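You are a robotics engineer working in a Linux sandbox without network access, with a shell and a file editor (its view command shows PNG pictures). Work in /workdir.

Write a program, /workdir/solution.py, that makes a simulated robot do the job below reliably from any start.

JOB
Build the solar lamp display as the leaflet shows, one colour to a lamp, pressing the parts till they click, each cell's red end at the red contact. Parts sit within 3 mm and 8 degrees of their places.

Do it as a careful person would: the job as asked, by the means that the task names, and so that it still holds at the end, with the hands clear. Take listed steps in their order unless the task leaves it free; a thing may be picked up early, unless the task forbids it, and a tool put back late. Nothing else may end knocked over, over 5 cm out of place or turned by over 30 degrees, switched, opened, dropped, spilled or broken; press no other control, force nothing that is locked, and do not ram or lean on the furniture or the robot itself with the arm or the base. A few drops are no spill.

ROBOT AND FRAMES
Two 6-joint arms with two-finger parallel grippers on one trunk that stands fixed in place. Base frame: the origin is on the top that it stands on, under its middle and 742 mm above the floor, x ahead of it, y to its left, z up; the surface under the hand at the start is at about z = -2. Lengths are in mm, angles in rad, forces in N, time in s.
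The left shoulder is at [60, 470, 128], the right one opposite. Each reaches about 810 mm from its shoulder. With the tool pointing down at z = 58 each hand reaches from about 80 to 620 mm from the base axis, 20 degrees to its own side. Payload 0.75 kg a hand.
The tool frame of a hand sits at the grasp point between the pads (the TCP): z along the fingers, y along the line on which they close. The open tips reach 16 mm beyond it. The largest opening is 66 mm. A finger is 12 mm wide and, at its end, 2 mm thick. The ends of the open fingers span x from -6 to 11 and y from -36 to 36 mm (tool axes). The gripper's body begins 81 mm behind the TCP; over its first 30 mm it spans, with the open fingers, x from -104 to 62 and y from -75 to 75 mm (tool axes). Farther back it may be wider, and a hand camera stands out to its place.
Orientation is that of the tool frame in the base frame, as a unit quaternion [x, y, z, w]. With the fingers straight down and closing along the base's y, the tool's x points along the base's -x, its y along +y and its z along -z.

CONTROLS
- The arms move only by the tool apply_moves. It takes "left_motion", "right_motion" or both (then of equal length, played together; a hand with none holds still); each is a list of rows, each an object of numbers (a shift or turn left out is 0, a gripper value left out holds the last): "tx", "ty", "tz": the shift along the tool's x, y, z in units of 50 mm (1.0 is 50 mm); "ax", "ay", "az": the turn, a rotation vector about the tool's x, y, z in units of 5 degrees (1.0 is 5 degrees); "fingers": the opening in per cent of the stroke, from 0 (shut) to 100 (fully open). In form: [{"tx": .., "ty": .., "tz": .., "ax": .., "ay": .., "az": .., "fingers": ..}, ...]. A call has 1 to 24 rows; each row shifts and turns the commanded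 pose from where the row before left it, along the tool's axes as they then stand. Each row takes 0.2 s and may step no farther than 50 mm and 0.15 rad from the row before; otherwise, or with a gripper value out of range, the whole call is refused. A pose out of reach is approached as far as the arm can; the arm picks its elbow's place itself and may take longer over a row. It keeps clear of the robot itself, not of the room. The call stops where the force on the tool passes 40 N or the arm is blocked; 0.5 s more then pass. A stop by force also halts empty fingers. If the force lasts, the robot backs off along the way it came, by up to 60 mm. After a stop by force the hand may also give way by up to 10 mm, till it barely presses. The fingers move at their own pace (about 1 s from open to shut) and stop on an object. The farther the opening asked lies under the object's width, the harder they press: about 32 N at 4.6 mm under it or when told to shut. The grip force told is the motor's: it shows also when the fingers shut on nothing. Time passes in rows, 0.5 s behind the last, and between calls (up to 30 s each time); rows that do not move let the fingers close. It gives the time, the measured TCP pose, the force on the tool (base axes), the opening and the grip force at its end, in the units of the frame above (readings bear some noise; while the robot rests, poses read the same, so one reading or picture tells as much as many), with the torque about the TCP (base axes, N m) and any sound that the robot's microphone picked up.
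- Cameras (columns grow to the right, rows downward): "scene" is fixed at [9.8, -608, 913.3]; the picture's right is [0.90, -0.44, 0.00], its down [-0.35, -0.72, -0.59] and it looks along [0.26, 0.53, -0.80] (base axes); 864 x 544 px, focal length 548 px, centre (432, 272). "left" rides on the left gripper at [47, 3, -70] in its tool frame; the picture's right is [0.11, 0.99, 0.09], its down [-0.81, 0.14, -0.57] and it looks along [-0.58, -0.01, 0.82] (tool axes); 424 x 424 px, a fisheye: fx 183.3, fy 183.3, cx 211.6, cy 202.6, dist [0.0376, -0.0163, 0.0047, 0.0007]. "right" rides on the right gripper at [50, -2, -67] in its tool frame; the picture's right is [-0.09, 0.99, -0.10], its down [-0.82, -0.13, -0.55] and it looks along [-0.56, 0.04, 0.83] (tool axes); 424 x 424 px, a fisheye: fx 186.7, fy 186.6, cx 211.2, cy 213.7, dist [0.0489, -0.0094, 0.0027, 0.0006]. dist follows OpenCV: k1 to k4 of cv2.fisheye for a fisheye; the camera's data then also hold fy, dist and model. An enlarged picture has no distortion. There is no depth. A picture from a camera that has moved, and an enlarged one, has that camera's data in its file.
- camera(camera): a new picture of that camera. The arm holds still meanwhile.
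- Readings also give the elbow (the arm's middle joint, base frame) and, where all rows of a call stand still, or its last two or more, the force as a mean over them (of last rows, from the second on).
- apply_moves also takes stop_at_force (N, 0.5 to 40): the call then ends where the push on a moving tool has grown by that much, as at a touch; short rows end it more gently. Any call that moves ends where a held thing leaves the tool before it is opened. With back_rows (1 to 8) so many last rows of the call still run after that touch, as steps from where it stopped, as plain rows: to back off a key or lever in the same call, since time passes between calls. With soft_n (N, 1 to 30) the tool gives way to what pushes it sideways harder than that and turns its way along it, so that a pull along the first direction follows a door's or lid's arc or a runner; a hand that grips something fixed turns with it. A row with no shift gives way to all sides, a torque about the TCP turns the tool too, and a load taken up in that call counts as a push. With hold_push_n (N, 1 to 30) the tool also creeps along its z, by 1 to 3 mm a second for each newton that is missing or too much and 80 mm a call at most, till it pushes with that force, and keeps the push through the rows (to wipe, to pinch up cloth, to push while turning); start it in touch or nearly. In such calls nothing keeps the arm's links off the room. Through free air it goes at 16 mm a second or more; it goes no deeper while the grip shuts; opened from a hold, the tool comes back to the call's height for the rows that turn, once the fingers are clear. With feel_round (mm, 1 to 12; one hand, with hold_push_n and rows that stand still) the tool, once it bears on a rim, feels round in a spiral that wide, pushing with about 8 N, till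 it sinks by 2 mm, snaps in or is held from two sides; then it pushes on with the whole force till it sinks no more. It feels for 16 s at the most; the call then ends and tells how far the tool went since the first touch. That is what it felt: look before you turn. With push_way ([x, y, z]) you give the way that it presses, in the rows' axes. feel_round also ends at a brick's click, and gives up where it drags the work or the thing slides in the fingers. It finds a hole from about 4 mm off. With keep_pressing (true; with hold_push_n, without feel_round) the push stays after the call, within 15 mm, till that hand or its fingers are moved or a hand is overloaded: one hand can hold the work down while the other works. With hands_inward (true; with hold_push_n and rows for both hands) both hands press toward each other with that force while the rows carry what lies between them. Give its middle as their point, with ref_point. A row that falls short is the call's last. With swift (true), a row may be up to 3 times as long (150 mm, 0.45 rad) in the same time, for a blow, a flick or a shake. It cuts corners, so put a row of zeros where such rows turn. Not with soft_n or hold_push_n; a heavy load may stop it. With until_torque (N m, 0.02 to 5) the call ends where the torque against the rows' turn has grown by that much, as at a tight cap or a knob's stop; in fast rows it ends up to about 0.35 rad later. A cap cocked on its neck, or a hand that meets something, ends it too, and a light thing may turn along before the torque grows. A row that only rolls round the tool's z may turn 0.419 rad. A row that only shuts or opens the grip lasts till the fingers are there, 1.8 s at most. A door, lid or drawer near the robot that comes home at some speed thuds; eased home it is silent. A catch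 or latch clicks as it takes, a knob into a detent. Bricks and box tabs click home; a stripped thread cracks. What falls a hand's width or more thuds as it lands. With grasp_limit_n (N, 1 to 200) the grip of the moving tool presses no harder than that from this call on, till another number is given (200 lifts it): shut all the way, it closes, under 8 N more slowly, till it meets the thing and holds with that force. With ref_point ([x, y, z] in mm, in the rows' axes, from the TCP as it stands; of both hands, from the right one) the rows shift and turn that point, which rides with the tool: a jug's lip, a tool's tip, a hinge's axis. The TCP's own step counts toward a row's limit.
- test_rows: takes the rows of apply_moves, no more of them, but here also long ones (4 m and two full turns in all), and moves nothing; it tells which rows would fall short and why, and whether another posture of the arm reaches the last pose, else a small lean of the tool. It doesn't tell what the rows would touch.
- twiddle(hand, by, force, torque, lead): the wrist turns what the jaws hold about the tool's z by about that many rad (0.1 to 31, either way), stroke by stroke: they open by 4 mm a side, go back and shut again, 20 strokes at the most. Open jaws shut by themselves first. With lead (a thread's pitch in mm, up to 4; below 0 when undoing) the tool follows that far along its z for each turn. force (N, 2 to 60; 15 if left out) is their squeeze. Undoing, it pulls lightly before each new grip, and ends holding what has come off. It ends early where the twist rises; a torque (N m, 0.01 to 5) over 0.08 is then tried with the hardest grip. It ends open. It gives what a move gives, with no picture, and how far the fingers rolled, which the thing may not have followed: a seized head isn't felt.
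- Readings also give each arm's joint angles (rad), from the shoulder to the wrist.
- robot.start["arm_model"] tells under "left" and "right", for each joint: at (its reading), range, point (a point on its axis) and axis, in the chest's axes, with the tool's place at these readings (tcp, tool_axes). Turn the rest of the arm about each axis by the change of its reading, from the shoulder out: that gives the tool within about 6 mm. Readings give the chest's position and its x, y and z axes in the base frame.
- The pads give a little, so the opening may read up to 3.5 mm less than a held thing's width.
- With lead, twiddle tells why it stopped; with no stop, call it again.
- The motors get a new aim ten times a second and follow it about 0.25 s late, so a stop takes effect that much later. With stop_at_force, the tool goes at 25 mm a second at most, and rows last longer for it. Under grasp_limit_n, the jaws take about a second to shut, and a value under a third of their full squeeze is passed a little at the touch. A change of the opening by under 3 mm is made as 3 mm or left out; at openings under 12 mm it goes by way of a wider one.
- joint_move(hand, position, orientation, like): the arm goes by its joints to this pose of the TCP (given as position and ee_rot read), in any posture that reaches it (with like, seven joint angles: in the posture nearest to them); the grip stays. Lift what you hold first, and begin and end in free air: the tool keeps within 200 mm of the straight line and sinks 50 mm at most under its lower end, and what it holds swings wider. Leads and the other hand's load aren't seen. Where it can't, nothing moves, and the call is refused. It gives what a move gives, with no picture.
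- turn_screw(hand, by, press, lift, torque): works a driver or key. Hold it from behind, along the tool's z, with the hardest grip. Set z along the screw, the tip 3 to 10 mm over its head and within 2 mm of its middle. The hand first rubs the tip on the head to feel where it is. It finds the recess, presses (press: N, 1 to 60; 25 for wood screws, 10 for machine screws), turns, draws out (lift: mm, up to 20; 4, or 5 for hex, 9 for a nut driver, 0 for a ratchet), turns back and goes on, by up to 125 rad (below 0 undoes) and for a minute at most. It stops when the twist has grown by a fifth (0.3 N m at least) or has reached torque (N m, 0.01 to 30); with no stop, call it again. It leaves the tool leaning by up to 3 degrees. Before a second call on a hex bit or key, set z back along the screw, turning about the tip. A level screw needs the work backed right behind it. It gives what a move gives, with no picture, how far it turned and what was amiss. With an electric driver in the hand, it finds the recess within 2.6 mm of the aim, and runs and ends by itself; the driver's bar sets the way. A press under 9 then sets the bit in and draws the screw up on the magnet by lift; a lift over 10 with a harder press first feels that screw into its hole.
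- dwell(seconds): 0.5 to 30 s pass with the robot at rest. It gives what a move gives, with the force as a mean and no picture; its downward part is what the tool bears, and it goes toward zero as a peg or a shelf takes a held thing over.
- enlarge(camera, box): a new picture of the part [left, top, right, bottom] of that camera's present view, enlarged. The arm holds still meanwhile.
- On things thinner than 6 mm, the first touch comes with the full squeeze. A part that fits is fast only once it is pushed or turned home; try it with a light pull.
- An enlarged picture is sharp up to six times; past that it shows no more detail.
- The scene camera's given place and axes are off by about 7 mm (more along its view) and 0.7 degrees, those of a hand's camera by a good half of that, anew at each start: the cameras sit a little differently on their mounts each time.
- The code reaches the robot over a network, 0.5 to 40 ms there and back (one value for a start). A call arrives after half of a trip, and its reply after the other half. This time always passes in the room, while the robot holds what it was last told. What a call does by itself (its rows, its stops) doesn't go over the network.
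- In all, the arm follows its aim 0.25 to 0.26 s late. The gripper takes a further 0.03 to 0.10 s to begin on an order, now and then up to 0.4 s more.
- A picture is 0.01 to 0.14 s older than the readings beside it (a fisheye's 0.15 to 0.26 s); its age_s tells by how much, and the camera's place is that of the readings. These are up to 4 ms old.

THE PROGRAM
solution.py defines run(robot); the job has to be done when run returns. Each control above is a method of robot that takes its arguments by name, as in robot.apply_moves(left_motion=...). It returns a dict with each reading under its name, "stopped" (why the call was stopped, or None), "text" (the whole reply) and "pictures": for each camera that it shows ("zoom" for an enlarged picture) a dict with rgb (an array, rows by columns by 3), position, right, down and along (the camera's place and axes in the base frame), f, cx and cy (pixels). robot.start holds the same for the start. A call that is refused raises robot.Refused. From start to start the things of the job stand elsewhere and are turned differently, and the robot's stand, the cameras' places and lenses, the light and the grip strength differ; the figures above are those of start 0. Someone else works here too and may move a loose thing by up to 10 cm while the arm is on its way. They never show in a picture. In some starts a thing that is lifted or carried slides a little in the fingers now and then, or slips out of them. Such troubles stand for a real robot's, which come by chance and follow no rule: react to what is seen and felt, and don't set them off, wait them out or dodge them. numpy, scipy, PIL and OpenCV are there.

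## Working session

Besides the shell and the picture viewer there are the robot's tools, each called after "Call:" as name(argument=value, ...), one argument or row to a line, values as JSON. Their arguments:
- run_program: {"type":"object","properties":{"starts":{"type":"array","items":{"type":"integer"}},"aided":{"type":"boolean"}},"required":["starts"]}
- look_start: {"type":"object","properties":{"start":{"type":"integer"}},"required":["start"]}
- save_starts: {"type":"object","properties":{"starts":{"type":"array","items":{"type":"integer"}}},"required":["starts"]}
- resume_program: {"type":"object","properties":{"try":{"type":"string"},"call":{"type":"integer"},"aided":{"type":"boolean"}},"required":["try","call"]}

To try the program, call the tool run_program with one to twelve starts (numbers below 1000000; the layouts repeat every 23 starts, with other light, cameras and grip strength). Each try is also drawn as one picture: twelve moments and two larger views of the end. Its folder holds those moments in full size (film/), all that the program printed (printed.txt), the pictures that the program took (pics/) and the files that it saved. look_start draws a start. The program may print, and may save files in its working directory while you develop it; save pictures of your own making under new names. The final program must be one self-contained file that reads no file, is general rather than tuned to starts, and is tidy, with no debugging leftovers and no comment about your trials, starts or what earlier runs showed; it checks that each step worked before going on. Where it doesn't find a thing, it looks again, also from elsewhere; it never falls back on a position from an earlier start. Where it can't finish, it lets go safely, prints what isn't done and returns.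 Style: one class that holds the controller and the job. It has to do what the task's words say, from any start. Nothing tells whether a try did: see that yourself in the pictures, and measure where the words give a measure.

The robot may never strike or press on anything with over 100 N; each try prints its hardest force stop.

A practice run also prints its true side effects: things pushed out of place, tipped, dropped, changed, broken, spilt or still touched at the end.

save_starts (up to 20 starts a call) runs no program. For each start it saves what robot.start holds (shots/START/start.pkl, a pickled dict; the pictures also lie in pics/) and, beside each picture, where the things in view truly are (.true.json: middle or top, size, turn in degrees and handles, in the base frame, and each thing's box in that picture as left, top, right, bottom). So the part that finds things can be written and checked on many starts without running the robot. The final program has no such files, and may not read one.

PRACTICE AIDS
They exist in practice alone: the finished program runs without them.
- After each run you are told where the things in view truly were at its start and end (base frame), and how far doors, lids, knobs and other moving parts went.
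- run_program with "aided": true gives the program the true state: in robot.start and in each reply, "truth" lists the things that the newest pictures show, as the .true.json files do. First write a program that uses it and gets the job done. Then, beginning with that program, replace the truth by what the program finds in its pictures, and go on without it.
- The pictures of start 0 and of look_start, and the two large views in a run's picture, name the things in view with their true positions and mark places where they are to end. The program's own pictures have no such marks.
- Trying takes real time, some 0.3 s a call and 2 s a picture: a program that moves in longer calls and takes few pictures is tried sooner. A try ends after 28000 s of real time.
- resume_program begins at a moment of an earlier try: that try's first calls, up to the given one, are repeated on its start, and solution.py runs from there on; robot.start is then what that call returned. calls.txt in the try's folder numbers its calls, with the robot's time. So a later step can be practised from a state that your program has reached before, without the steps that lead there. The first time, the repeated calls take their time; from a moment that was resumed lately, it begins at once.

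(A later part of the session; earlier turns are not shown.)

```bash
cd /workdir; cat src/10_geometry.py src/20_shapes.py
```

```text
"""Builds the solar lamp display with two arms.

Every thing on the table has a small solid model. Its pose is found by laying the model's
edges on the edges of a picture. Lengths are in mm, angles in rad, poses are 4 x 4 matrices.
"""
import itertools
from types import SimpleNamespace as Record

import cv2
import numpy as np
from scipy import ndimage
from scipy.optimize import least_squares
from scipy.spatial import ConvexHull
from scipy.spatial.transform import Rotation

DEG = np.pi / 180
X, Y, Z = np.eye(3)


# ---------------------------------------------------------------- poses

def turn(vector):
    pose = np.eye(4)
    pose[:3, :3] = cv2.Rodrigues(np.asarray(vector, float))[0]
    return pose


def shift(vector):
    pose = np.eye(4)
    pose[:3, 3] = vector
    return pose


def inverse(pose):
    result = np.eye(4)
    result[:3, :3] = pose[:3, :3].T
    result[:3, 3] = -pose[:3, :3].T @ pose[:3, 3]
    return result


def carry(pose, points):
    return np.asarray(points, float) @ pose[:3, :3].T + pose[:3, 3]


def turn_of(pose):
    return Rotation.from_matrix(pose[:3, :3]).as_rotvec()


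def turn_about(point, vector):
    return shift(point) @ turn(vector) @ shift(-np.asarray(point))


def length(vectors):
    return np.linalg.norm(vectors, axis=-1)


def unit(vectors):
    return vectors / (length(vectors)[..., None] + 1e-12)


def swing(start, end):
    """The shortest turn from one direction to another, as a rotation vector."""
    axis = np.cross(start, end)
    return unit(axis) * np.arctan2(length(axis), np.dot(start, end))


def heading(vector):
    return np.arctan2(vector[1], vector[0])


def wrap(angle, period=2 * np.pi):
    return (angle + period / 2) % period - period / 2


# ---------------------------------------------------------------- solid models
# A shape is a list of convex solids and a list of edge samples. Each sample has a point, a
# tangent, the normals of the two faces that meet there, and a weight for the case that both
# faces are seen.

def shape_of(points, tangents, faces_a, faces_b, crease, corners=None, colour=None):
    vectors = np.stack(np.broadcast_arrays(points, tangents, faces_a, faces_b)[1:], 1)
    solids = []
    if corners is not None:
        planes = np.unique(ConvexHull(corners).equations.round(4), axis=0)
        solids.append(Record(corners=corners, planes=planes, colour=colour))
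    return Record(points=points, vectors=vectors, crease=np.full(len(points), crease, float),
                  solids=solids)


def union(*shapes):
    return Record(points=np.concatenate([s.points for s in shapes]),
                  vectors=np.concatenate([s.vectors for s in shapes]),
                  crease=np.concatenate([s.crease for s in shapes]),
                  solids=[solid for s in shapes for solid in s.solids])


def moved_solids(shape, pose, scale=1.0):
    solids = []
    for solid in shape.solids:
        normals = solid.planes[:, :3] @ pose[:3, :3].T
        offsets = solid.planes[:, 3] * scale - normals @ pose[:3, 3]
        solids.append(Record(corners=carry(pose, solid.corners * scale),
                             planes=np.c_[normals, offsets], colour=solid.colour))
    return solids


def moved(shape, pose, scale=1.0):
    return Record(points=carry(pose, shape.points * scale), vectors=shape.vectors @ pose[:3, :3].T,
                  crease=shape.crease, solids=moved_solids(shape, pose, scale))


def corners_of(shape):
    return np.concatenate([solid.corners for solid in shape.solids])


def middle_of(shape):
    return (shape.points.min(0) + shape.points.max(0)) / 2


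def spokes(count, phase=0.0):
    angles = (np.arange(count) + phase) * 2 * np.pi / count
    return np.c_[np.cos(angles), np.sin(angles), np.zeros(count)]


def line(start, end, face_a=Z, face_b=None, crease=1.0):
    start, end = np.asarray(start, float), np.asarray(end, float)
    count = int(np.clip(length(end - start), 1, 150))
    points = start + np.outer((np.arange(count) + 0.5) / count, end - start)
    return shape_of(points, unit(end - start), face_a, face_a if face_b is None else face_b, crease)


def ring(radius, centre, face=Z):
    """A circle drawn on a level face."""
    out = spokes(int(6 * radius))
    return shape_of(centre + radius * out, np.cross(Z, out), face, face, 1.0)


def rectangle(xs, ys, z):
    """A rectangle drawn on a level face."""
    loop = [(xs[0], ys[0], z), (xs[1], ys[0], z), (xs[1], ys[1], z), (xs[0], ys[1], z)]
    return union(*(line(loop[i - 1], loop[i]) for i in range(4)))


def solid_only(corners, colour):
    return shape_of(np.zeros((0, 3)), X, X, X, 0, np.asarray(corners, float), colour)


def block(xs, ys, zs, colour, crease=0.5):
    corners = np.array(list(itertools.product(xs, ys, zs)), float)
    pieces = [solid_only(corners, colour)]
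    for start, end in itertools.combinations(corners, 2):
        if np.count_nonzero(start != end) == 1:
            faces = np.diag(np.sign(start - corners.mean(0)))[start == end]
            pieces.append(line(start, end, *faces, crease))
    return union(*pieces)


def turned(profile, colour, crease=0.4):
    """A convex solid of revolution about z, from (radius, height) pairs going up."""
    profile = np.array(profile, float)
    steps = unit(np.diff(profile, axis=0))
    faces = np.vstack([(0, -1), np.c_[steps[:, 1], -steps[:, 0]], (0, 1)])

    def swept(pair, out):
        return pair[0] * out + pair[1] * Z

    pieces = [solid_only(np.concatenate([swept(p, spokes(20)) for p in profile]), colour)]
    for pair, below, above in zip(profile, faces, faces[1:]):
        out = spokes(max(int(6 * pair[0]), 6))
        pieces.append(shape_of(swept(pair, out), np.cross(Z, out), swept(below, out),
                               swept(above, out), crease * (below @ above < 0.8)))
    out, before, after = spokes(72), spokes(72, -0.5), spokes(72, 0.5)
    for low, high, step, face in zip(profile, profile[1:], steps, faces[1:]):
        count = max(int(length(high - low)), 1)
        for share in (np.arange(count) + 0.5) / count:
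            pieces.append(shape_of(swept(low + share * (high - low), out), swept(step, out),
                                   swept(face, before), swept(face, after), 0))
    return union(*pieces)


def behind(solid, points, eye, margin):
    """Which points the solid, grown by the margin, hides from the eye."""
    centre = solid.corners.mean(0)
    sight = unit(points - eye)
    near = length(np.cross(sight, centre - eye)) < length(solid.corners - centre).max() + 2 * margin
    hidden = np.zeros(len(points), bool)
    if near.any():
        outside = points[near] @ solid.planes[:, :3].T + solid.planes[:, 3] - margin
        closing = (points[near] - eye) @ solid.planes[:, :3].T
        crossing = outside / np.where(np.abs(closing) < 1e-9, 1e-9, closing)
        enter = np.where(closing > -1e-9, crossing, 0).max(1).clip(0)
        leave = np.where(closing > -1e-9, 1, crossing).min(1)
        hidden[near] = enter < leave
    return hidden


def visible_edges(shape, eye, screens=()):
    """Points, tangents and weights of the edges that the eye sees."""
    facing = np.einsum('nij,nj->ni', shape.vectors[:, 1:], eye - shape.points) > 0
    weights = np.where(facing[:, 0] != facing[:, 1], 1.0, facing[:, 0] * shape.crease)
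    keep = weights > 0
    points, tangents, weights = shape.points[keep], shape.vectors[keep, 0], weights[keep]
    for solids, margin in ((shape.solids, -0.15), (screens, 1.0)):
        for solid in solids:
            weights[behind(solid, points, eye, margin)] *= 0.4 * (solid.colour == 'glass')
    keep = weights > 0.1
    return points[keep], tangents[keep], weights[keep]
```

```bash
cd /workdir; cat src/40_vision.py; cat dev.py
```

```text
# ---------------------------------------------------------------- pictures

DIRECTIONS = 12


def view_of(picture):
    axes = np.array([picture['right'], picture['down'], picture['along']], float).T
    pose = shift(picture['position'])
    pose[:3, :3] = Rotation.from_matrix(axes).as_matrix()
    fisheye = picture.get('model') == 'fisheye'
    rgb = np.asarray(picture['rgb'])
    return Record(rgb=rgb, pose=pose, focal=np.array([picture['f'], picture.get('fy', picture['f'])]),
                  centre=np.array([picture['cx'], picture['cy']]) - 0.5,
                  bend=np.r_[picture['dist'][::-1], 1] if fisheye else None,
                  usable=np.ones(rgb.shape[:2], bool), edges=None)


def project(view, points):
    local = (np.asarray(points, float) - view.pose[:3, 3]) @ view.pose[:3, :3]
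    if view.bend is None:
        return local[..., :2] / np.maximum(local[..., 2:], 1) * view.focal + view.centre
    radius = np.hypot(local[..., 0], local[..., 1]) + 1e-9
    angle = np.minimum(np.arctan2(radius, local[..., 2]), 1.6)
    stretch = angle * np.polyval(view.bend, angle ** 2) / radius
    return local[..., :2] * stretch[..., None] * view.focal + view.centre


def sight_lines(view, pixels):
    flat = (np.asarray(pixels, float) - view.centre) / view.focal
    depth = np.ones(flat.shape[:-1])
    if view.bend is not None:
        angle = radius = length(flat) + 1e-9
        for _ in range(8):
            angle = radius / np.polyval(view.bend, angle ** 2)
        depth = radius / np.tan(angle)
    return unit(np.concatenate([flat, depth[..., None]], -1)) @ view.pose[:3, :3].T


def on_level(view, pixels, height):
    """The points at the given height that the pixels show."""
    sight, eye = sight_lines(view, pixels), view.pose[:3, 3]
    return eye + sight * ((height - eye[2]) / np.minimum(sight[..., 2:], -1e-3))


def lookup(image, pixels):
    """The image's values at the pixels, zero outside it."""
    columns, rows = np.moveaxis(np.rint(pixels).astype(int), -1, 0)
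    inside = (columns >= 0) & (columns < image.shape[1]) & (rows >= 0) & (rows < image.shape[0])
    return image[rows * inside, columns * inside] * inside


def paint(image, pixels, value):
    """Fills the convex hull of the pixels."""
    hull = cv2.convexHull(np.rint(np.clip(pixels, -4000, 4000) * 8).astype(np.int32))
    cv2.fillConvexPoly(image, hull, value, shift=3)


def grown(mask, reach):
    size = 2 * int(reach) + 1
    return cv2.dilate(mask.astype(np.uint8), cv2.getStructuringElement(cv2.MORPH_ELLIPSE, (size, size))) > 0


def edges_of(view):
    """The picture's edge points, and for each pixel and direction the nearest of them."""
    if view.edges is not None:
        return view.edges
    image = cv2.GaussianBlur(view.rgb.astype(np.float32), (0, 0), 1.0 if view.bend is None else 0.7)
    dx, dy = (cv2.Scharr(image, -1, *order, scale=1 / 32) for order in ((1, 0), (0, 1)))
    xx, yy, xy = (dx * dx).mean(2), (dy * dy).mean(2), (dx * dy).mean(2)
    strength = np.sqrt((xx + yy + np.hypot(xx - yy, 2 * xy)) / 2)
    floor = max(2.5 * np.median(strength[view.usable]), 0.9) if view.usable.any() else np.inf
    rows, columns = np.nonzero((strength > floor) & view.usable)
    sine, cosine = (cv2.GaussianBlur(part, (0, 0), 1.0)[rows, columns] for part in (2 * xy, xx - yy))
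    angle = np.arctan2(sine, cosine) / 2
    normal = np.c_[np.cos(angle), np.sin(angle)]
    here = strength[rows, columns]
    ahead, back = (ndimage.map_coordinates(strength, [rows + s * normal[:, 1], columns + s * normal[:, 0]],
                                           order=1, mode='nearest') for s in (1, -1))
    ridge = (here > ahead) & (here >= back)
    chains = np.zeros(strength.shape, np.uint8)
    chains[rows[ridge], columns[ridge]] = 1
    chain = cv2.connectedComponents(chains)[1][rows, columns]
    ridge &= np.bincount(chain, minlength=1)[chain] >= 6
    offset = (ahead - back) / (2 * np.maximum(2 * here - ahead - back, 1e-6))
    places = np.c_[columns, rows] + offset[:, None] * normal
    nearest = np.empty((DIRECTIONS,) + strength.shape, np.int32)
    for way in range(DIRECTIONS):
        chosen = np.flatnonzero(ridge & (np.abs(wrap(angle - way * np.pi / DIRECTIONS, np.pi)) < 21 * DEG))
        blank = np.ones(strength.shape, np.uint8)
        blank[rows[chosen], columns[chosen]] = 0
        labels = cv2.distanceTransformWithLabels(blank, cv2.DIST_L2, 5, labelType=cv2.DIST_LABEL_PIXEL)[1]
        nearest[way] = np.r_[-1, chosen][labels.clip(0, len(chosen))]
    clearness = here / (here + floor)
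    view.edges = Record(places=np.vstack([places, (-1e4, -1e4)]), clearness=np.r_[clearness, 0],
                        nearest=nearest)
    return view.edges


def leeway(turns, shifts, axes=np.eye(4)):
    """How far a pose may be off: typical turns about and shifts along the given axes."""
    return np.kron(np.eye(2), axes[:3, :3]) * np.r_[np.broadcast_to(turns, 3), np.broadcast_to(shifts, 3)]


def edge_samples(shape, pose, view, screens, most):
    """The shape's visible edges at this pose, evenly spread over the picture."""
    placed = moved(shape, pose)
    points, tangents, weights = visible_edges(placed, view.pose[:3, 3], screens)
    pixels = project(view, points)
    order = np.flatnonzero(lookup(view.usable, pixels))
    order = order[np.argsort(-weights[order], kind='stable')]
    order = order[np.sort(np.unique(pixels[order] // 2 @ (1, 1e4), return_index=True)[1])]
    order = order[np.linspace(0, len(order) - 1, min(most, len(order))).astype(int)]
    return points[order], tangents[order], weights[order]


def match_edges(view, samples, pivot, twists):
    """For each twist of the samples about the pivot: where they lie and the nearest edges."""
    points, tangents, weights = samples
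    turns = Rotation.from_rotvec(twists[:, :3]).as_matrix().transpose(0, 2, 1)
    arms = (points - pivot) @ turns
    places = arms + (pivot + twists[:, 3:])[:, None]
    pixels = project(view, places)
    along = unit(project(view, places + 0.1 * tangents @ turns) - pixels)
    normals = along[..., ::-1] * (1, -1)
    ways = np.rint(np.arctan2(normals[..., 1], normals[..., 0]) * DIRECTIONS / np.pi).astype(int) % DIRECTIONS
    edges = edges_of(view)
    cells = np.rint(pixels).astype(int).clip(0, np.array(view.usable.shape[::-1]) - 1)
    found = edges.nearest[ways, cells[..., 1], cells[..., 0]]
    gaps = edges.places[found] - pixels
    across = (gaps * normals).sum(-1)
    aside = np.maximum(np.abs((gaps * along).sum(-1)) - 1, 0)
    return Record(arms=arms, places=places, pixels=pixels, normals=normals, across=across,
                  distance=np.hypot(across, aside), weights=weights * edges.clearness[found])


def fit(shape, views, pose, spread, screens=(), guesses=600):
    """Lays the shape's edges on those of the views, near the pose and within its leeway.

    Gives the pose, the share of the edges that was found (score), the number of samples in
    view, and the information matrix of a twist about the pivot.
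    """
    pivot = carry(pose, middle_of(shape))

    def pose_at(step):
        twist = spread @ step
        return shift(twist[3:]) @ turn_about(pivot, twist[:3]) @ pose

    def sampled(step, most):
        back = pose @ inverse(pose_at(step))
        sets = [edge_samples(shape, pose_at(step), view, screens, most) for view in views]
        return [(view, (carry(back, p), t @ back[:3, :3].T, w))
                for view, (p, t, w) in zip(views, sets) if len(p) > 3]

    def scores(sets, steps, reach):
        matches = [match_edges(view, samples, pivot, steps @ spread.T) for view, samples in sets]
        found = sum((m.weights * np.exp(-0.5 * (m.distance / reach) ** 2)).sum(1) for m in matches)
        return found / sum(samples[2].sum() for _, samples in sets)

    def best(sets, steps, reach, count):
        merit = scores(sets, steps, reach) - 0.004 * (steps ** 2).sum(1)
        return steps[np.argsort(-merit)[:count]]

    def improved(sets, steps, reach):
        information, pull = 0, 0
        for view, samples in sets:
            m = match_edges(view, samples, pivot, steps @ spread.T)
            slope = np.stack([((project(view, m.places + 0.1 * axis) - m.pixels) * m.normals).sum(-1) * 10
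                              for axis in np.eye(3)], -1)
            rows = np.concatenate([np.cross(m.arms, slope), slope], -1)
            trust = m.weights / (1 + (m.distance / reach) ** 2) ** 2 / reach ** 2 * min(1, 60 / len(samples[0]))
            weighted = (rows * trust[..., None]).transpose(0, 2, 1)
            information = information + weighted @ rows
            pull = pull + weighted @ m.across[..., None]
        change = np.linalg.solve(spread.T @ information @ spread + np.eye(6), spread.T @ pull - steps[..., None])
        return steps + change[..., 0], information

    failed = Record(pose=pose, score=0.0, count=0, pivot=pivot, information=np.zeros((6, 6)), surprise=0.0)
    sets = sampled(np.zeros(6), 140)
    if not sets:
        return failed
    steps = np.random.default_rng(0).normal(size=(guesses, 6)) * np.linspace(0, 1.6, guesses)[:, None] ** 0.5
    scatter = max(np.median(length(match_edges(view, samples, pivot, steps[-30:] @ spread.T).pixels.std(0)))
                  for view, samples in sets)
    reach = max(scatter / 5, 2.0)
    steps = best(sets, steps, reach, max(guesses // 25, 4))
    for reach in np.geomspace(1.5 * reach, 1.5, 7):
        steps = improved(sets, steps, reach)[0]
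    steps = best(sets, steps, 1.5, 1)
    for reaches in ((3, 2, 1.5), (1.5, 1, 1)):
        sets = sampled(steps[0], 500)
        if not sets:
            return failed
        for reach in reaches:
            steps, information = improved(sets, steps, reach)
    return Record(pose=pose_at(steps[0]), score=scores(sets, steps, 1.2)[0], surprise=length(steps[0]),
                  count=sum(len(samples[0]) for _, samples in sets),
                  pivot=pivot + (spread @ steps[0])[3:], information=information[0])


import glob,pickle,json,time
for _f in sorted(glob.glob('/workdir/src/*.py')): exec(compile(open(_f).read(),_f,'exec'))
np.set_printoptions(precision=2,suppress=True,linewidth=170)
def loadv(p):
    d=json.load(open(p+'.json')); d['rgb']=cv2.imread(p+'.png')[...,::-1].copy(); return view_of(d)
def tile(ims,cols):
    h=max(i.shape[0] for i in ims);w=max(i.shape[1] for i in ims)
    M=np.zeros(((len(ims)+cols-1)//cols*h,cols*w,3),np.uint8)
    for k,i in enumerate(ims): M[k//cols*h:k//cols*h+i.shape[0],k%cols*w:k%cols*w+i.shape[1]]=i
    return M
def draw(view,items,size=424,crop=True,text='',gamma=0.8):
    P=[project(view,edge_samples(s,p,view,(),900)[0]) for s,p in items]
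    H,W=view.rgb.shape[:2]; A=np.vstack(P) if P else np.zeros((0,2))
    if crop and len(A): lo,hi=A.min(0),A.max(0); c=(lo+hi)/2; r=(hi-lo).max()*0.58+5; w=h=size; k=size/(2*r)
    else: c=np.array([W,H])/2-.5; k=size/H; w,h=int(W*k),size
    M=np.array([[k,0,w/2-k*c[0]],[0,k,h/2-k*c[1]]])
    src=(255*(view.rgb[...,::-1]/255)**gamma); src[~view.usable,0]+=50
    im=cv2.warpAffine(src.clip(0,255).astype(np.uint8),M,(w,h),flags=cv2.INTER_CUBIC)
    for i,p in enumerate(P):
        for u in (p@M[:,:2].T+M[:,2]).round().astype(int):
            if 0<=u[0]<w and 0<=u[1]<h: im[u[1],u[0]]=[(0,255,255),(255,0,255),(0,255,0)][i%3]
    cv2.putText(im,text,(3,12),0,0.45,(0,0,255),1)
    return im
def rpose(r,h):
    M=shift(r[h+'_position']); M[:3,:3]=Rotation.from_quat(r[h+'_ee_rot']).as_matrix(); return M
```

```bash
cd /workdir; cat lib0.py; cat e5.py
```

```text
import numpy as np, cv2, pickle, json
from scipy.spatial.transform import Rotation as Rot
def rv(v): return Rot.from_rotvec(v).as_matrix()
def Rx(a): return rv([a,0,0])
def Ry(a): return rv([0,a,0])
def Rz(a): return rv([0,0,a])
def T(R=np.eye(3),p=(0,0,0)):
    M=np.eye(4); M[:3,:3]=R; M[:3,3]=p; return M
def inv(M): return T(M[:3,:3].T,-M[:3,:3].T@M[:3,3])
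def ap(M,P): return np.asarray(P,float)@M[:3,:3].T+M[:3,3]
def logR(R): return Rot.from_matrix(R).as_rotvec()
DOWN=np.diag([-1.,1,-1])
SH={'left':np.array([60,470,128.]),'right':np.array([60,-470,128.])}
def q6(hand,q):
    s=-1 if hand=='left' else 1
    return np.array([s*q[0],q[1],q[3],s*q[4],q[5],s*q[6]])
def q7(hand,q):
    s=-1 if hand=='left' else 1
    return [float(x) for x in (s*q[0],q[1],0,q[2],s*q[3],q[4],s*q[5])]
def frames(hand,q):
    A=T(Rz(q[0]),SH[hand]); B=A@T(Ry(q[1])); C=B@T(Ry(q[2]),[59.55,0,300]); D=C@T(Rz(q[3]),[0,0,200]); E=D@T(Ry(q[4]),[0,0,100]); F=E@T(Rz(q[5]),[0,0,104.7]); G=F@T(p=[0,0,95.05])
    return A,B,C,D,E,F,G
def fk(hand,q): return frames(hand,q)[-1]
def pose(r,h): return T(Rot.from_quat(r[h+'_ee_rot']).as_matrix(),r[h+'_position'])
class Cam:
    def __init__(s,d,rgb=None):
        s.rgb=d.get('rgb',rgb); R=np.array([d['right'],d['down'],d['along']],float).T
        u,_,vt=np.linalg.svd(R); s.T=T(u@vt,d['position']); s.f=np.array([d['f'],d.get('fy',d['f'])]); s.c=np.array([d['cx'],d['cy']]); s.k=np.array(d['dist']) if d.get('model')=='fisheye' else None
    def pc(s,P):
        if s.k is None: return P[...,:2]/P[...,2:]*s.f+s.c
        r=np.hypot(P[...,0],P[...,1])+1e-9; t=np.arctan2(r,P[...,2]); t2=t*t
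        td=t*(1+t2*(s.k[0]+t2*(s.k[1]+t2*(s.k[2]+t2*s.k[3]))))
        return P[...,:2]*(td/r)[...,None]*s.f+s.c
    def px(s,P): return s.pc(ap(inv(s.T),P))
    def rc(s,uv):
        n=(np.asarray(uv,float)-s.c)/s.f
        if s.k is None:
            d=np.concatenate([n,np.ones_like(n[...,:1])],-1); return d/np.linalg.norm(d,axis=-1,keepdims=True)
        td=np.linalg.norm(n,axis=-1)+1e-9; t=td.copy()
        for _ in range(8):
            t2=t*t; t=td/(1+t2*(s.k[0]+t2*(s.k[1]+t2*(s.k[2]+t2*s.k[3]))))
        return np.concatenate([n*(np.sin(t)/td)[...,None],np.cos(t)[...,None]],-1)
    def ray(s,uv): return s.rc(uv)@s.T[:3,:3].T
    def on(s,uv,z):
        d=s.ray(uv); o=s.T[:3,3]; return o+d*((z-o[2])/d[...,2])[...,None]
def load(p): return Cam(json.load(open(p+'.json')),cv2.imread(p+'.png')[...,::-1].copy())
def jm(robot,h,M,like=None):
    k={} if like is None else {'like':like}
    return robot.joint_move(hand=h,position=[float(x) for x in M[:3,3]],orientation=[float(x) for x in Rot.from_matrix(M[:3,:3]).as_quat()],**k)
def tool(p,yaw=0,tilt=0,side=0): return T(Rz(yaw)@Ry(-tilt)@Rx(side)@DOWN,p)
np.set_printoptions(precision=2,suppress=True,linewidth=170)
AX=[2,1,1,2,1,2]
def jac(h,q):
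    F=frames(h,q); p=F[-1][:3,3]
    return np.array([np.r_[np.cross(F[j][:3,AX[j]],p-F[j][:3,3]),F[j][:3,AX[j]]] for j in range(6)]).T
def ik(h,M,like=None):
    w=M[:3,3]-199.75*M[:3,2]-SH[h]; q1=np.arctan2(w[1],w[0]); r=np.hypot(w[0],w[1]); d=np.hypot(r,w[2])
    a=np.hypot(59.55,300); b=300; off=np.arctan2(59.55,300)
    if d>=a+b: return None
    q2=np.arctan2(r,w[2])-np.arccos((a*a+d*d-b*b)/(2*a*d))-off
    q3=np.pi-np.arccos((a*a+b*b-d*d)/(2*a*b))+off
    W=(Rz(q1)@Ry(q2+q3)).T@M[:3,:3]
    q5=np.arccos(np.clip(W[2,2],-1,1)); q4=np.arctan2(W[1,2],W[0,2]); q6_=np.arctan2(W[2,1],-W[2,0])
    return np.array([q1,q2,q3,q4,q5,q6_])
def row(A,B,**k):
    D=inv(A)@B; t=D[:3,3]/50; a=np.degrees(logR(D[:3,:3]))/5
    return dict(zip(('tx','ty','tz','ax','ay','az'),map(float,np.r_[t,a])),**k)
def grav(h,q):
    F=frames(h,q)
    ms=[(1,0.8,[20,0,200]),(2,0.35,[0,0,100]),(3,0.4,[0,0,50]),(4,0.15,[0,0,50]),(5,0.65,[-10,0,0])]
    t=np.zeros(6)
    for j in range(6):
        for k,m,c in ms:
            if k>=j: t[j]+=np.cross(ap(F[k],c)-F[j][:3,3],[0,0,-9.81e-3*m])@F[j][:3,AX[j]]
    return t
class Dev:
    def __init__(s,robot):
        s.robot=robot; s.r=robot.start; s.C={h:pose(s.r,h) for h in SH}; s.log=[]; s.f=open('log.txt','w'); s.X={h:inv(pose(s.r,h))@Cam(s.r['pictures'][h]).T for h in SH}; s.cam={h:Cam(p) for h,p in s.r['pictures'].items()}
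    def p(s,*a): print(*a,file=s.f,flush=True)
    def q(s,h): return q6(h,s.r[h+'_joint angles'])
    def jm(s,h,M):
        q=ik(h,M); s.r=jm(s.robot,h,M,None if q is None else q7(h,q)); s.C[h]=M; s.r=s.robot.dwell(seconds=0.5)
    def line(s,h,M,step=15,**k):
        A=s.C[h]; D=inv(A)@M; w=logR(D[:3,:3]); n=int(min(24,max(1,np.ceil(max(np.linalg.norm(D[:3,3])/step,np.linalg.norm(w)/0.1)))))
        P=[A@T(rv(w*i/n),D[:3,3]*i/n) for i in range(n+1)]
        s.r=s.robot.apply_moves(**{h+'_motion':[row(a,b) for a,b in zip(P,P[1:])]},**k); s.C[h]=M
        if s.r['stopped']: s.p('STOPPED',s.r['stopped'])
        return s.r
    def go(s,h,M,n=4,step=15):
        for i in range(n):
            s.line(h,M@inv(pose(s.r,h))@s.C[h],step)
            if np.linalg.norm(pose(s.r,h)[:3,3]-M[:3,3])<0.8: break
    def grip(s,h,v,**k):
        s.r=s.robot.apply_moves(**{h+'_motion':[{'fingers':v}]},**k); return s.r
    def zoom(s,cam,P,rad,tag=None):
        c=s.cam[cam]
        if cam!='scene': c.T=pose(s.r,cam)@s.X[cam]
        u,v=c.px(np.array(P,float)); w=c.f[0]*rad/np.linalg.norm(c.T[:3,3]-P)
        r=s.robot.enlarge(camera=cam,box=[float(x) for x in (u-w,v-w,u+w,v+w)]); s.log.append((tag,s.r,r)); return r
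    def pic(s,cam,tag=None):
        r=s.robot.camera(camera=cam); s.log.append((tag,s.r,r)); return r
    def extra(s): return {k:v for k,v in s.r.items() if not k.startswith(('left','right','chest')) and k not in('text','pictures','truth')}
def run(robot):
    d=Dev(robot)
    try: exp(d,robot)
    finally: pickle.dump(d.log,open('log.pkl','wb'))
def exp(d,robot):
    d.jm('left',tool([250,560,300],0.4))
    def look(h,nm,P,rad,yaw,el,dist):
        # camera looks at P from the given elevation, P appearing above the fingertips
        M=tool([0,0,0],yaw,np.radians(90-el-3)); dirn=Rz(yaw)@[np.cos(np.radians(el)),0,-np.sin(np.radians(el))]
        M[:3,3]=np.array(P)-dirn*dist-ap(M,[48,0,-68])+[0,0,5]
        try:
            d.jm(h,T(p=[0,0,max(0,200-M[2,3])])@M); d.line(h,M); d.r=robot.dwell(seconds=0.5); d.zoom(h,P,rad,nm); d.line(h,T(p=[0,0,max(0,200-M[2,3])])@M)
        except robot.Refused as e: d.p(nm,e)
    h='right'
    for a in [('wlens',[381,3,28],48,1.45,30,220),('wlens',[381,3,28],48,1.45,55,220),('olens',[429,-112,28],48,1,55,200),('blens',[530,-300,28],48,0.3,55,200),
              ('whead',[28,-330,13],42,-2.5,80,200),('ohead',[121,-231,13],42,0.7,85,200),('ohead',[121,-231,13],42,1.5,50,200),('ohead',[121,-231,13],42,3.0,40,200),
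              ('wlid',[380,-222,10],42,0.7,85,200),('olid',[140,-45,10],55,1.3,50,200),('blid',[285,-464,10],42,0,80,180),('bhead',[493,-377,13],42,0,60,180),
              ('stand',[273,-80,40],100,1.3,45,300),('stand',[273,0,50],120,1.0,80,330)]: look(h,*a)
    d.jm(h,tool([200,-640,300],-0.8))
    h='left'
    for a in [('rack',[275,400,30],150,0,85,380),('rack',[275,400,30],150,-1.5,55,380),('rack',[275,400,30],150,1.2,60,380),('sign',[303,313,60],65,1.3,55,260),('sign',[303,313,60],65,0,80,230),('btube',[328,384,59],65,-1.6,50,300),
              ('cell',[233,326,14],25,0.5,80,200),('ospike',[196,355,16],55,0.5,80,220),('bspike',[391,90,9],55,-0.8,70,180),('otube',[369,200,10],48,1.0,60,180),('stand',[273,150,40],100,-0.9,45,300),('leaf',[590,-25,120],230,-0.5,50,480)]: look(h,*a)
    for h in SH:
        d.jm(h,tool([330,600*(1 if h=='left' else -1),200],0,-0.3))
        for g in (100,60,25):
            d.grip(h,g); d.zoom(h,ap(pose(d.r,h),[0,0,0]),60,'fing'+h); d.pic(h,'fing'+h)
```

View /workdir/start0/pics/000_scene.png

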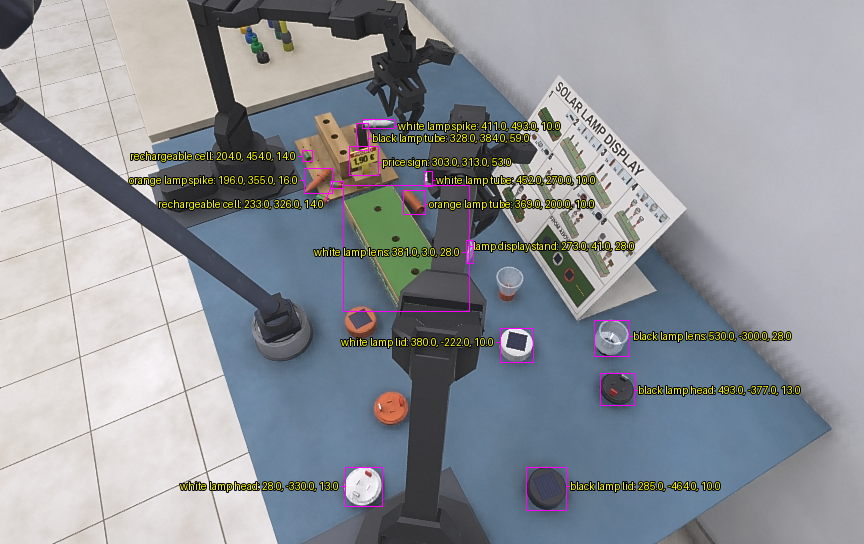

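```bash
cd /workdir; cat geo.py; ls v | head -100; ls shots/0 shots/0/pics; cat shots/0/pics/*scene.true.json | head -60
```

```text
from dev import *
import sys
from scipy.spatial import cKDTree
S=374/360
L10=pickle.load(open('runs/010_start0/log.pkl','rb')); L8=pickle.load(open('runs/008_start0/log.pkl','rb'))
def vs(tag): return [view_of(l[2]['pictures']['zoom']) for l in L10+L8 if l[0]==tag and 'zoom' in l[2]['pictures']]
def sc(n): return [loadv('runs/004_start0/pics/%03d_zoom'%n)]
def up(x,y,yaw=0,z=-2): return shift([x,y,z])@turn(Z*yaw*DEG)
def lying(c,yaw,L,pitch=0): return shift(c)@turn(Z*yaw*DEG)@turn(Y*(90-pitch)*DEG)@shift([0,0,-L*S/2])
def lens(p,prof): return union(turned([(p.rc,0),(p.rc,p.hc)],'white'),turned(prof,'glass',1),ring(p.ri,Z*58),turned([(p.rk,p.hc+.5),(0.5,p.hk)],'glass',0.3))
M={
'spike':(dict(r0=1.4,z1=18,r1=7.5,z2=50,z3=55,r2=8.4,c=2.5,r3=6),lambda p:union(turned([(p.r0,0),(p.r1,p.z1),(p.r1,p.z2)],'w'),turned([(11,p.z2),(11,p.z3)],'w'),turned([(p.r2,p.z3),(p.r2,80-p.c),(p.r3,80)],'w')),
   [(vs('wspike'),lying([411,493,10],160,80,10)),(vs('ospike'),lying([196,355,16],15,80,10)),(vs('bspike'),lying([391,90,9],-165,80,7))]),
'wtube':(dict(z1=66,r2=8.9,c=2.5,r3=6.5,L=82),lambda p:union(turned([(11,0),(11,p.z1)],'w'),turned([(p.r2,p.z1),(p.r2,p.L-p.c),(p.r3,p.L)],'w')),[(vs('wtube'),lying([452,270,10],-150,82))]),
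'otube':(dict(z1=48,r2=8.9,c=2.5,r3=6.5,ri=9,L=64),lambda p:union(turned([(11,0),(11,p.z1)],'w'),ring(p.ri,0*Z,-Z),turned([(p.r2,p.z1),(p.r2,p.L-p.c),(p.r3,p.L)],'w')),[(vs('otube'),lying([369,200,10],95,64))]),
'cell':(dict(z1=19,z2=27,c=0.8,rn=2.5),lambda p:union(turned([(7-p.c,0),(7,p.c),(7,p.z1)],'w',1),turned([(7,p.z1),(7,p.z2-p.c),(7-p.c,p.z2)],'w'),turned([(p.rn,p.z2),(p.rn,28)],'w')),[(vs('cell')[:1],lying([233,326,14],-36,28)),(vs('cell')[1:],lying([204,454,14],94,28))]),
'wlens':(dict(rc=14,hc=20,ri=22.5,rk=10,hk=38,r1=23,z1=26,z2=40,r3=27,z3=50,rt=25),lambda p:lens(p,[(p.rc,p.hc),(p.r1,p.z1),(28,p.z2),(p.r3,p.z3),(p.rt,58)]),[(vs('wlens')+sc(7),up(381,3))]),
'olens':(dict(rc=14,hc=20,ri=22.5,rk=10,hk=38,z1=52),lambda p:lens(p,[(p.rc,p.hc),(25,p.z1),(25,58)]),[(vs('olens'),up(429,-112))]),
'blens':(dict(rc=14,hc=20,ri=22.5,rk=10,hk=38,r1=22,z1=24),lambda p:lens(p,[(p.r1,p.hc),(25,p.z1),(25,58)]),[(vs('blens')+sc(6),up(530,-300))]),
'head':(dict(rp=22,z1=6,z2=12,rs=25,z3=15.,rt=23.5,z4=16.5,x0=14.5,x1=17.5,w=5,zc=27,rx=4,y0=7,y1=9.5,zr=20.5),lambda p:union(turned([(p.rp-2,0),(p.rp,2),(p.rp,p.z1)],'w'),turned([(28,p.z1),(28,p.z2)],'w'),turned([(p.rs,p.z2),(p.rs,p.z3),(p.rt,p.z4)],'w'),
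    block((p.x0,p.x1),(-p.w,p.w),(p.z4,p.zc),'r'),block((-p.x1,-p.x0),(-p.w,p.w),(p.z4,p.zc),'r'),block((-p.rx,p.rx),(p.y0,p.y1),(p.z4,p.zr),'r'),block((-p.rx,p.rx),(-p.y1,-p.y0),(p.z4,p.zr),'r')),
    [(vs('whead')+sc(1),up(28,-330,35)),(vs('ohead')+sc(2),up(121,-231,-11)),(vs('bhead')+sc(5),up(493,-377,-159))]),
'lid':(dict(z1=20.5,rt=26,z2=22.5,w=17.5),lambda p:union(turned([(28.5,0),(28.5,p.z1),(p.rt,p.z2)],'w'),rectangle((-p.w,p.w),(-p.w,p.w),p.z2+.3)),[(vs('wlid')+sc(8),up(380,-222,-132)),(vs('blid'),up(285,-464,173))]),
'sign':(dict(w=7.5,t=1.5,z=52,zr=79),lambda p:union(block((-p.w,p.w),(-2,2),(0,p.z),'y'),block((-30,30),(-2,2),(p.z,90),'y'),solid_only(list(itertools.product((-30,30),(-14,14),(0,26))),'w')),[(vs('sign')+[loadv('runs/003_start0/pics/010_zoom')],up(303,313,-2,6.5))]),
'rack':(dict(a=88,b=111,x0=-28,x1=12,y0=-68,y1=110,h=62,hx=-8,hy=21,d=60,hr=8,sx0=-4,sx1=56,sy0=-110,sy1=-82,sh=34,px=58,ph=22,pr=7),lambda p:union(block((-p.a,p.a),(-p.b,p.b),(0,8),'w'),block((p.x0,p.x1),(p.y0,p.y1),(8,p.h),'w'),block((p.sx0,p.sx1),(p.sy0,p.sy1),(8,p.sh),'w'),
    *[ring(p.hr,np.array([p.hx,p.hy+k*60,p.h])) for k in (-1,0,1)],*[moved(turned([(p.pr,8),(p.pr,p.ph)],'w'),shift([p.px,p.hy+k*60,0])) for k in (-1,0,1)]),[(vs('rack')+vs('sign')+[loadv('runs/003_start0/pics/010_zoom')],up(281,418,-2.7))]),
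'stand':(dict(a=178.7,b=53.7,h=56.5,r=7.9,x0=-125,x1=-35,x2=55,xs=135,sl=8.6,sw=2.7),lambda p:union(block((-180,180),(-55,55),(0,p.h),'w'),block((-p.a,p.a),(-p.b,p.b),(p.h,58),'g'),*[ring(p.r,np.array([x,0,58])) for x in (p.x0,p.x1,p.x2)],rectangle((p.xs-p.sl,p.xs+p.sl),(-p.sw,p.sw),58)),
    [(vs('stand')+[loadv('runs/005_start0/pics/005_zoom'),loadv('runs/005_start23/pics/005_zoom')],up(273,41,-91))]),
}
ims=[]
for name in sys.argv[1:]:
    p0,mk,obs=M[name]; keys=list(p0); x0=np.array([p0[k] for k in keys],float); x=x0.copy()
    cache={}
    def build(x):
        k=tuple(x)
        if k not in cache: cache[k]=moved(mk(Record(**dict(zip(keys,x)))),np.eye(4),S)
        return cache[k]
    O=[]
    for views,P in obs:
        for v in views:
            r=fit(build(x),[v],P,leeway(np.array([3,3,12 if name[1:] in('pike','tube') else 3])*DEG,[8,8,5]),guesses=4000); O.append([v,r.pose,r.score])
    for it in [0,0,1,1,2,2]:
        cache.clear(); T=[]
        for o in O:
            r=fit(build(x),[o[0]],o[1],leeway(1*DEG,2),guesses=100); o[1]=r.pose; o[2]=r.score
            sm=edge_samples(build(x),o[1],o[0],(),900); m=match_edges(o[0],sm,np.zeros(3),np.zeros((1,6))); k=m.distance[0]<[5,3,2][it]
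            T.append(((m.pixels+m.normals*m.across[...,None])[0][k],m.normals[0][k]))
        def res1(x,o,t,tw):
            pts,tg,w=visible_edges(moved(build(x),o[1]@shift(tw[3:])@turn(tw[:3]/50)),o[0].pose[:3,3]); px=project(o[0],pts); n=unit(project(o[0],pts+.1*tg)-px)[:,::-1]*(1,-1)
            f=lambda n:6*np.c_[n[:,0]**2-n[:,1]**2,2*n[:,0]*n[:,1]]
            i=cKDTree(np.c_[px,f(n)]).query(np.c_[t[0],f(t[1])])[1]
            return ((t[0]-px[i])*n[i]).sum(1)*np.sign((n[i]*t[1]).sum(1))
        n=len(x); H=np.eye(n)*1.0; g=(x-x0)*0.2
        for o,t in zip(O,T):
            z=np.zeros(6); r=res1(x,o,t,z); e=0.02
            J=np.array([(res1(x+e*d,o,t,z)-r)/e for d in np.eye(n)]+[(res1(x,o,t,e*d)-r)/e for d in np.eye(6)]).T
            w=1/(1+(r/[2,1.2,.8][it])**2)**2*(np.abs(J).max(1)<25); A=(J.T*w)@J; b=(J.T*w)@r
            K=A[:n,n:]@np.linalg.inv(A[n:,n:]+np.eye(6)*.3); H+=A[:n,:n]-K@A[n:,:n]; g+=b[:n]-K@b[n:]
        x=x-np.linalg.solve(H,g)
    print(name,' '.join('%s=%.1f'%kv for kv in zip(keys,x)),np.array([o[2] for o in O]))
    ims+=[draw(o[0],[(build(x),o[1])],400,text='%s %.2f'%(name,o[2]),crop=name not in('rack','stand')) for o in (O[3:8:2] if name=='head' else O[:2] if name in('rack','sign') else O[:1])]
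cv2.imwrite('v/a.png',tile(ims,4))
a.png
b.png
g0.png
g1.png
g2.png
st0.png
st23.png
shots/0:
pics
start.pkl

shots/0/pics:
000_left.json
000_left.png
000_left.true.json
000_right.json
000_right.png
000_right.true.json
000_scene.json
000_scene.png
000_scene.true.json
{"time_s": 0.0, "things": [{"name": "lamp display stand", "centre": [273.0, 41.0, 28.0], "size": [374.0, 114.0, 60.0], "yaw": -91.0, "tilt": 0, "foot_top_z": [-2.0, 59.0], "box": [343, 185, 469, 311]}, {"name": "price sign", "centre": [303.0, 313.0, 53.0], "size": [62.0, 4.0, 94.0], "yaw": -2.0, "tilt": 2, "foot_top_z": [7.0, 100.0], "box": [349, 146, 378, 175]}, {"name": "black lamp spike", "centre": [391.0, 90.0, 9.0], "size": [23.0, 23.0, 83.0], "yaw": -46.0, "tilt": 83, "foot_top_z": [-12.0, 29.0]}, {"name": "black lamp tube", "centre": [328.0, 384.0, 59.0], "size": [23.0, 23.0, 104.0], "yaw": -12.0, "tilt": 0, "foot_top_z": [7.0, 111.0], "box": [356, 123, 368, 150]}, {"name": "black lamp lens", "centre": [530.0, -300.0, 28.0], "size": [52.0, 52.0, 60.0], "yaw": 98.0, "tilt": 0, "foot_top_z": [-2.0, 59.0], "box": [594, 320, 629, 356]}, {"name": "black lamp head", "centre": [493.0, -377.0, 13.0], "size": [58.0, 58.0, 30.0], "yaw": -159.0, "tilt": 0, "foot_top_z": [-2.0, 28.0], "box": [600, 373, 634, 405]}, {"name": "rechargeable cell", "centre": [204.0, 454.0, 14.0], "size": [29.0, 14.0, 14.0], "yaw": 94.0, "tilt": 0, "foot_top_z": [7.0, 21.0], "box": [302, 150, 312, 161]}, {"name": "black lamp lid", "centre": [285.0, -464.0, 10.0], "size": [59.0, 59.0, 24.0], "yaw": 173.0, "tilt": 0, "foot_top_z": [-2.0, 22.0], "box": [526, 467, 566, 510]}, {"name": "white lamp spike", "centre": [411.0, 493.0, 10.0], "size": [23.0, 23.0, 83.0], "yaw": -56.0, "tilt": 80, "foot_top_z": [-11.0, 30.0], "box": [362, 119, 394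, 128]}, {"name": "white lamp tube", "centre": [452.0, 270.0, 10.0], "size": [23.0, 23.0, 85.0], "yaw": 50.0, "tilt": 90, "foot_top_z": [-2.0, 21.0], "box": [424, 171, 432, 186]}, {"name": "white lamp lens", "centre": [381.0, 3.0, 28.0], "size": [58.0, 58.0, 60.0], "yaw": -98.0, "tilt": 0, "foot_top_z": [-2.0, 59.0], "box": [466, 240, 473, 263]}, {"name": "white lamp head", "centre": [28.0, -330.0, 13.0], "size": [58.0, 58.0, 30.0], "yaw": 35.0, "tilt": 0, "foot_top_z": [-2.0, 28.0], "box": [345, 467, 382, 506]}, {"name": "rechargeable cell", "centre": [233.0, 326.0, 14.0], "size": [29.0, 14.0, 14.0], "yaw": -36.0, "tilt": 0, "foot_top_z": [7.0, 21.0], "box": [330, 181, 343, 188]}, {"name": "white lamp lid", "centre": [380.0, -222.0, 10.0], "size": [59.0, 59.0, 24.0], "yaw": -132.0, "tilt": 0, "foot_top_z": [-2.0, 22.0], "box": [500, 328, 533, 362]}, {"name": "orange lamp spike", "centre": [196.0, 355.0, 16.0], "size": [23.0, 23.0, 83.0], "yaw": -83.0, "tilt": 80, "foot_top_z": [-7.0, 39.0], "box": [304, 168, 332, 193]}, {"name": "orange lamp tube", "centre": [369.0, 200.0, 10.0], "size": [23.0, 23.0, 66.0], "yaw": -84.0, "tilt": 90, "foot_top_z": [-2.0, 21.0], "box": [403, 190, 425, 214]}]}
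```

```bash
cd /workdir; ls runs runs/003_start0/pics runs/004_start0/pics runs/010_start0/pics | head -150; cat mont.py; cat a3.py
```

```text
runs:
002_start1
003_start0
004_start0
005_start0
005_start23
006_start0
007_start0
008_start0
009_start0
010_start0

runs/003_start0/pics:
000_left.json
000_left.png
000_right.json
000_right.png
000_scene.json
000_scene.png
001_zoom.json
001_zoom.png
004_right.json
004_right.png
005_zoom.json
005_zoom.png
008_scene.json
008_scene.png
009_zoom.json
009_zoom.png
010_zoom.json
010_zoom.png

runs/004_start0/pics:
000_left.json
000_left.png
000_right.json
000_right.png
000_scene.json
000_scene.png
001_zoom.json
001_zoom.png
002_zoom.json
002_zoom.png
005_zoom.json
005_zoom.png
006_zoom.json
006_zoom.png
007_zoom.json
007_zoom.png
008_zoom.json
008_zoom.png
009_zoom.json
009_zoom.png
010_zoom.json
010_zoom.png
011_zoom.json
011_zoom.png
012_zoom.json
012_zoom.png
013_zoom.json
013_zoom.png
016_right.json
016_right.png
017_zoom.json
017_zoom.png
018_zoom.json
018_zoom.png
019_zoom.json
019_zoom.png
020_zoom.json
020_zoom.png
021_zoom.json
021_zoom.png
022_zoom.json
022_zoom.png
023_zoom.json
023_zoom.png
024_zoom.json
024_zoom.png
025_zoom.json
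025_zoom.png

runs/010_start0/pics:
000_left.json
000_left.png
000_right.json
000_right.png
000_scene.json
000_scene.png
008_zoom.json
008_zoom.png
015_zoom.json
015_zoom.png
022_zoom.json
022_zoom.png
029_zoom.json
029_zoom.png
036_zoom.json
036_zoom.png
043_zoom.json
043_zoom.png
050_zoom.json
050_zoom.png
057_zoom.json
057_zoom.png
065_zoom.json
065_zoom.png
072_zoom.json
072_zoom.png
079_zoom.json
079_zoom.png
086_zoom.json
086_zoom.png
093_zoom.json
093_zoom.png
104_zoom.json
104_zoom.png
111_zoom.json
111_zoom.png
118_zoom.json
118_zoom.png
125_zoom.json
125_zoom.png
131_zoom.json
131_zoom.png
138_zoom.json
138_zoom.png
145_zoom.json
145_zoom.png
152_zoom.json
152_zoom.png
159_zoom.json
159_zoom.png
165_zoom.json
165_zoom.png
172_zoom.json
172_zoom.png
179_zoom.json
179_zoom.png
180_left.json
180_left.png
182_zoom.json
182_zoom.png
183_left.json
183_left.png
185_zoom.json
185_zoom.png
186_left.json
186_left.png
190_zoom.json
import sys,cv2,numpy as np
# usage: mont.py out cols scale files...
out,cols,sc=sys.argv[1],int(sys.argv[2]),float(sys.argv[3])
ims=[]
for f in sys.argv[4:]:
    im=cv2.imread(f); im=cv2.resize(im,None,fx=sc,fy=sc,interpolation=cv2.INTER_CUBIC if sc>1 else cv2.INTER_AREA)
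    cv2.putText(im,f.split('/')[-1],(3,12),0,0.45,(0,255,255),1); ims.append(im)
h=max(i.shape[0] for i in ims);w=max(i.shape[1] for i in ims)
rows=(len(ims)+cols-1)//cols
M=np.zeros((rows*h,cols*w,3),np.uint8)
for k,i in enumerate(ims): M[k//cols*h:k//cols*h+i.shape[0],k%cols*w:k%cols*w+i.shape[1]]=i
cv2.imwrite(out,M)
from lib0 import *
from scipy.optimize import least_squares
out=pickle.load(open('cal.pkl','rb'))
AX=[2,1,1,2,1,2]
def grav(h,q):
    F=frames(h,q)
    ms=[(1,0.8,[20,0,200]),(2,0.35,[0,0,100]),(3,0.4,[0,0,50]),(4,0.15,[0,0,50]),(5,0.65,[-10,0,0])]
    t=np.zeros(6)
    for j in range(6):
        for k,m,c in ms:
            if k>=j: t[j]+=np.cross(ap(F[k],c)-F[j][:3,3],[0,0,-9.81e-3*m])@F[j][:3,AX[j]]
    return t
for st in (0,23):
  D={h:[d for d in out[st,h] if d[4]>0.9 and d[5].max()<2.5] for h in SH}
  G={h:[grav(h,d[0]) for d in D[h]] for h in SH}
  for name,use in [('off',[1,1,0,0,0,0]),('off+comp',[1,1,1,0,0,0]),('off+comp+play',[1,1,1,1,0,0]),('+base',[1,1,1,1,1,0]),('+dir',[1,1,1,1,1,1])]:
    def res(x,full=True):
        r=[]
        W=T(p=[273,41,0])@T(Rz(x[0]/57.3),x[1:4])@T(p=[-273,-41,0])
        for i,h in enumerate(SH):
            p=x[4+36*i:40+36*i].reshape(6,6)*np.array(use)[:,None]
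            prev=np.zeros(6)
            for d,g in zip(D[h],G[h]):
                q,M,X,Ct=d[:4]
                dq=(p[0]+p[2]*g+p[3]*np.tanh(g/0.05)+p[5]*np.sign(q-prev))/57.3; prev=q
                B=T(p=SH[h])@T(rv(p[4,:3]/57.3),p[4,3:])@T(p=-SH[h])
                C=B@fk(h,q+dq)@inv(fk(h,q))@M@X@T(rv(p[1,:3]/57.3),p[1,3:])
                E=inv(C@T(p=[0,0,160]))@W@Ct@T(p=[0,0,160])
                r.append(np.r_[logR(E[:3,:3])*57.3*3,E[:3,3]])
        r=np.array(r)
        return np.r_[r.ravel(),x*0.1] if full else r
    o=least_squares(res,np.zeros(76),loss='soft_l1',max_nfev=12)
    r=res(o.x,False); print(st,name,len(r),r.std(0)/[3,3,3,1,1,1],o.x[:4])
    if name in('off+comp+play','+dir'): print(np.hstack([o.x[4:40].reshape(6,6),o.x[40:].reshape(6,6)]))
```

```bash
cd /workdir; python mont.py v/a.png 3 0.75 shots/{1,2,3,4,5,6,7,8,9}/pics/000_scene.png
```

```text
(no output)
```

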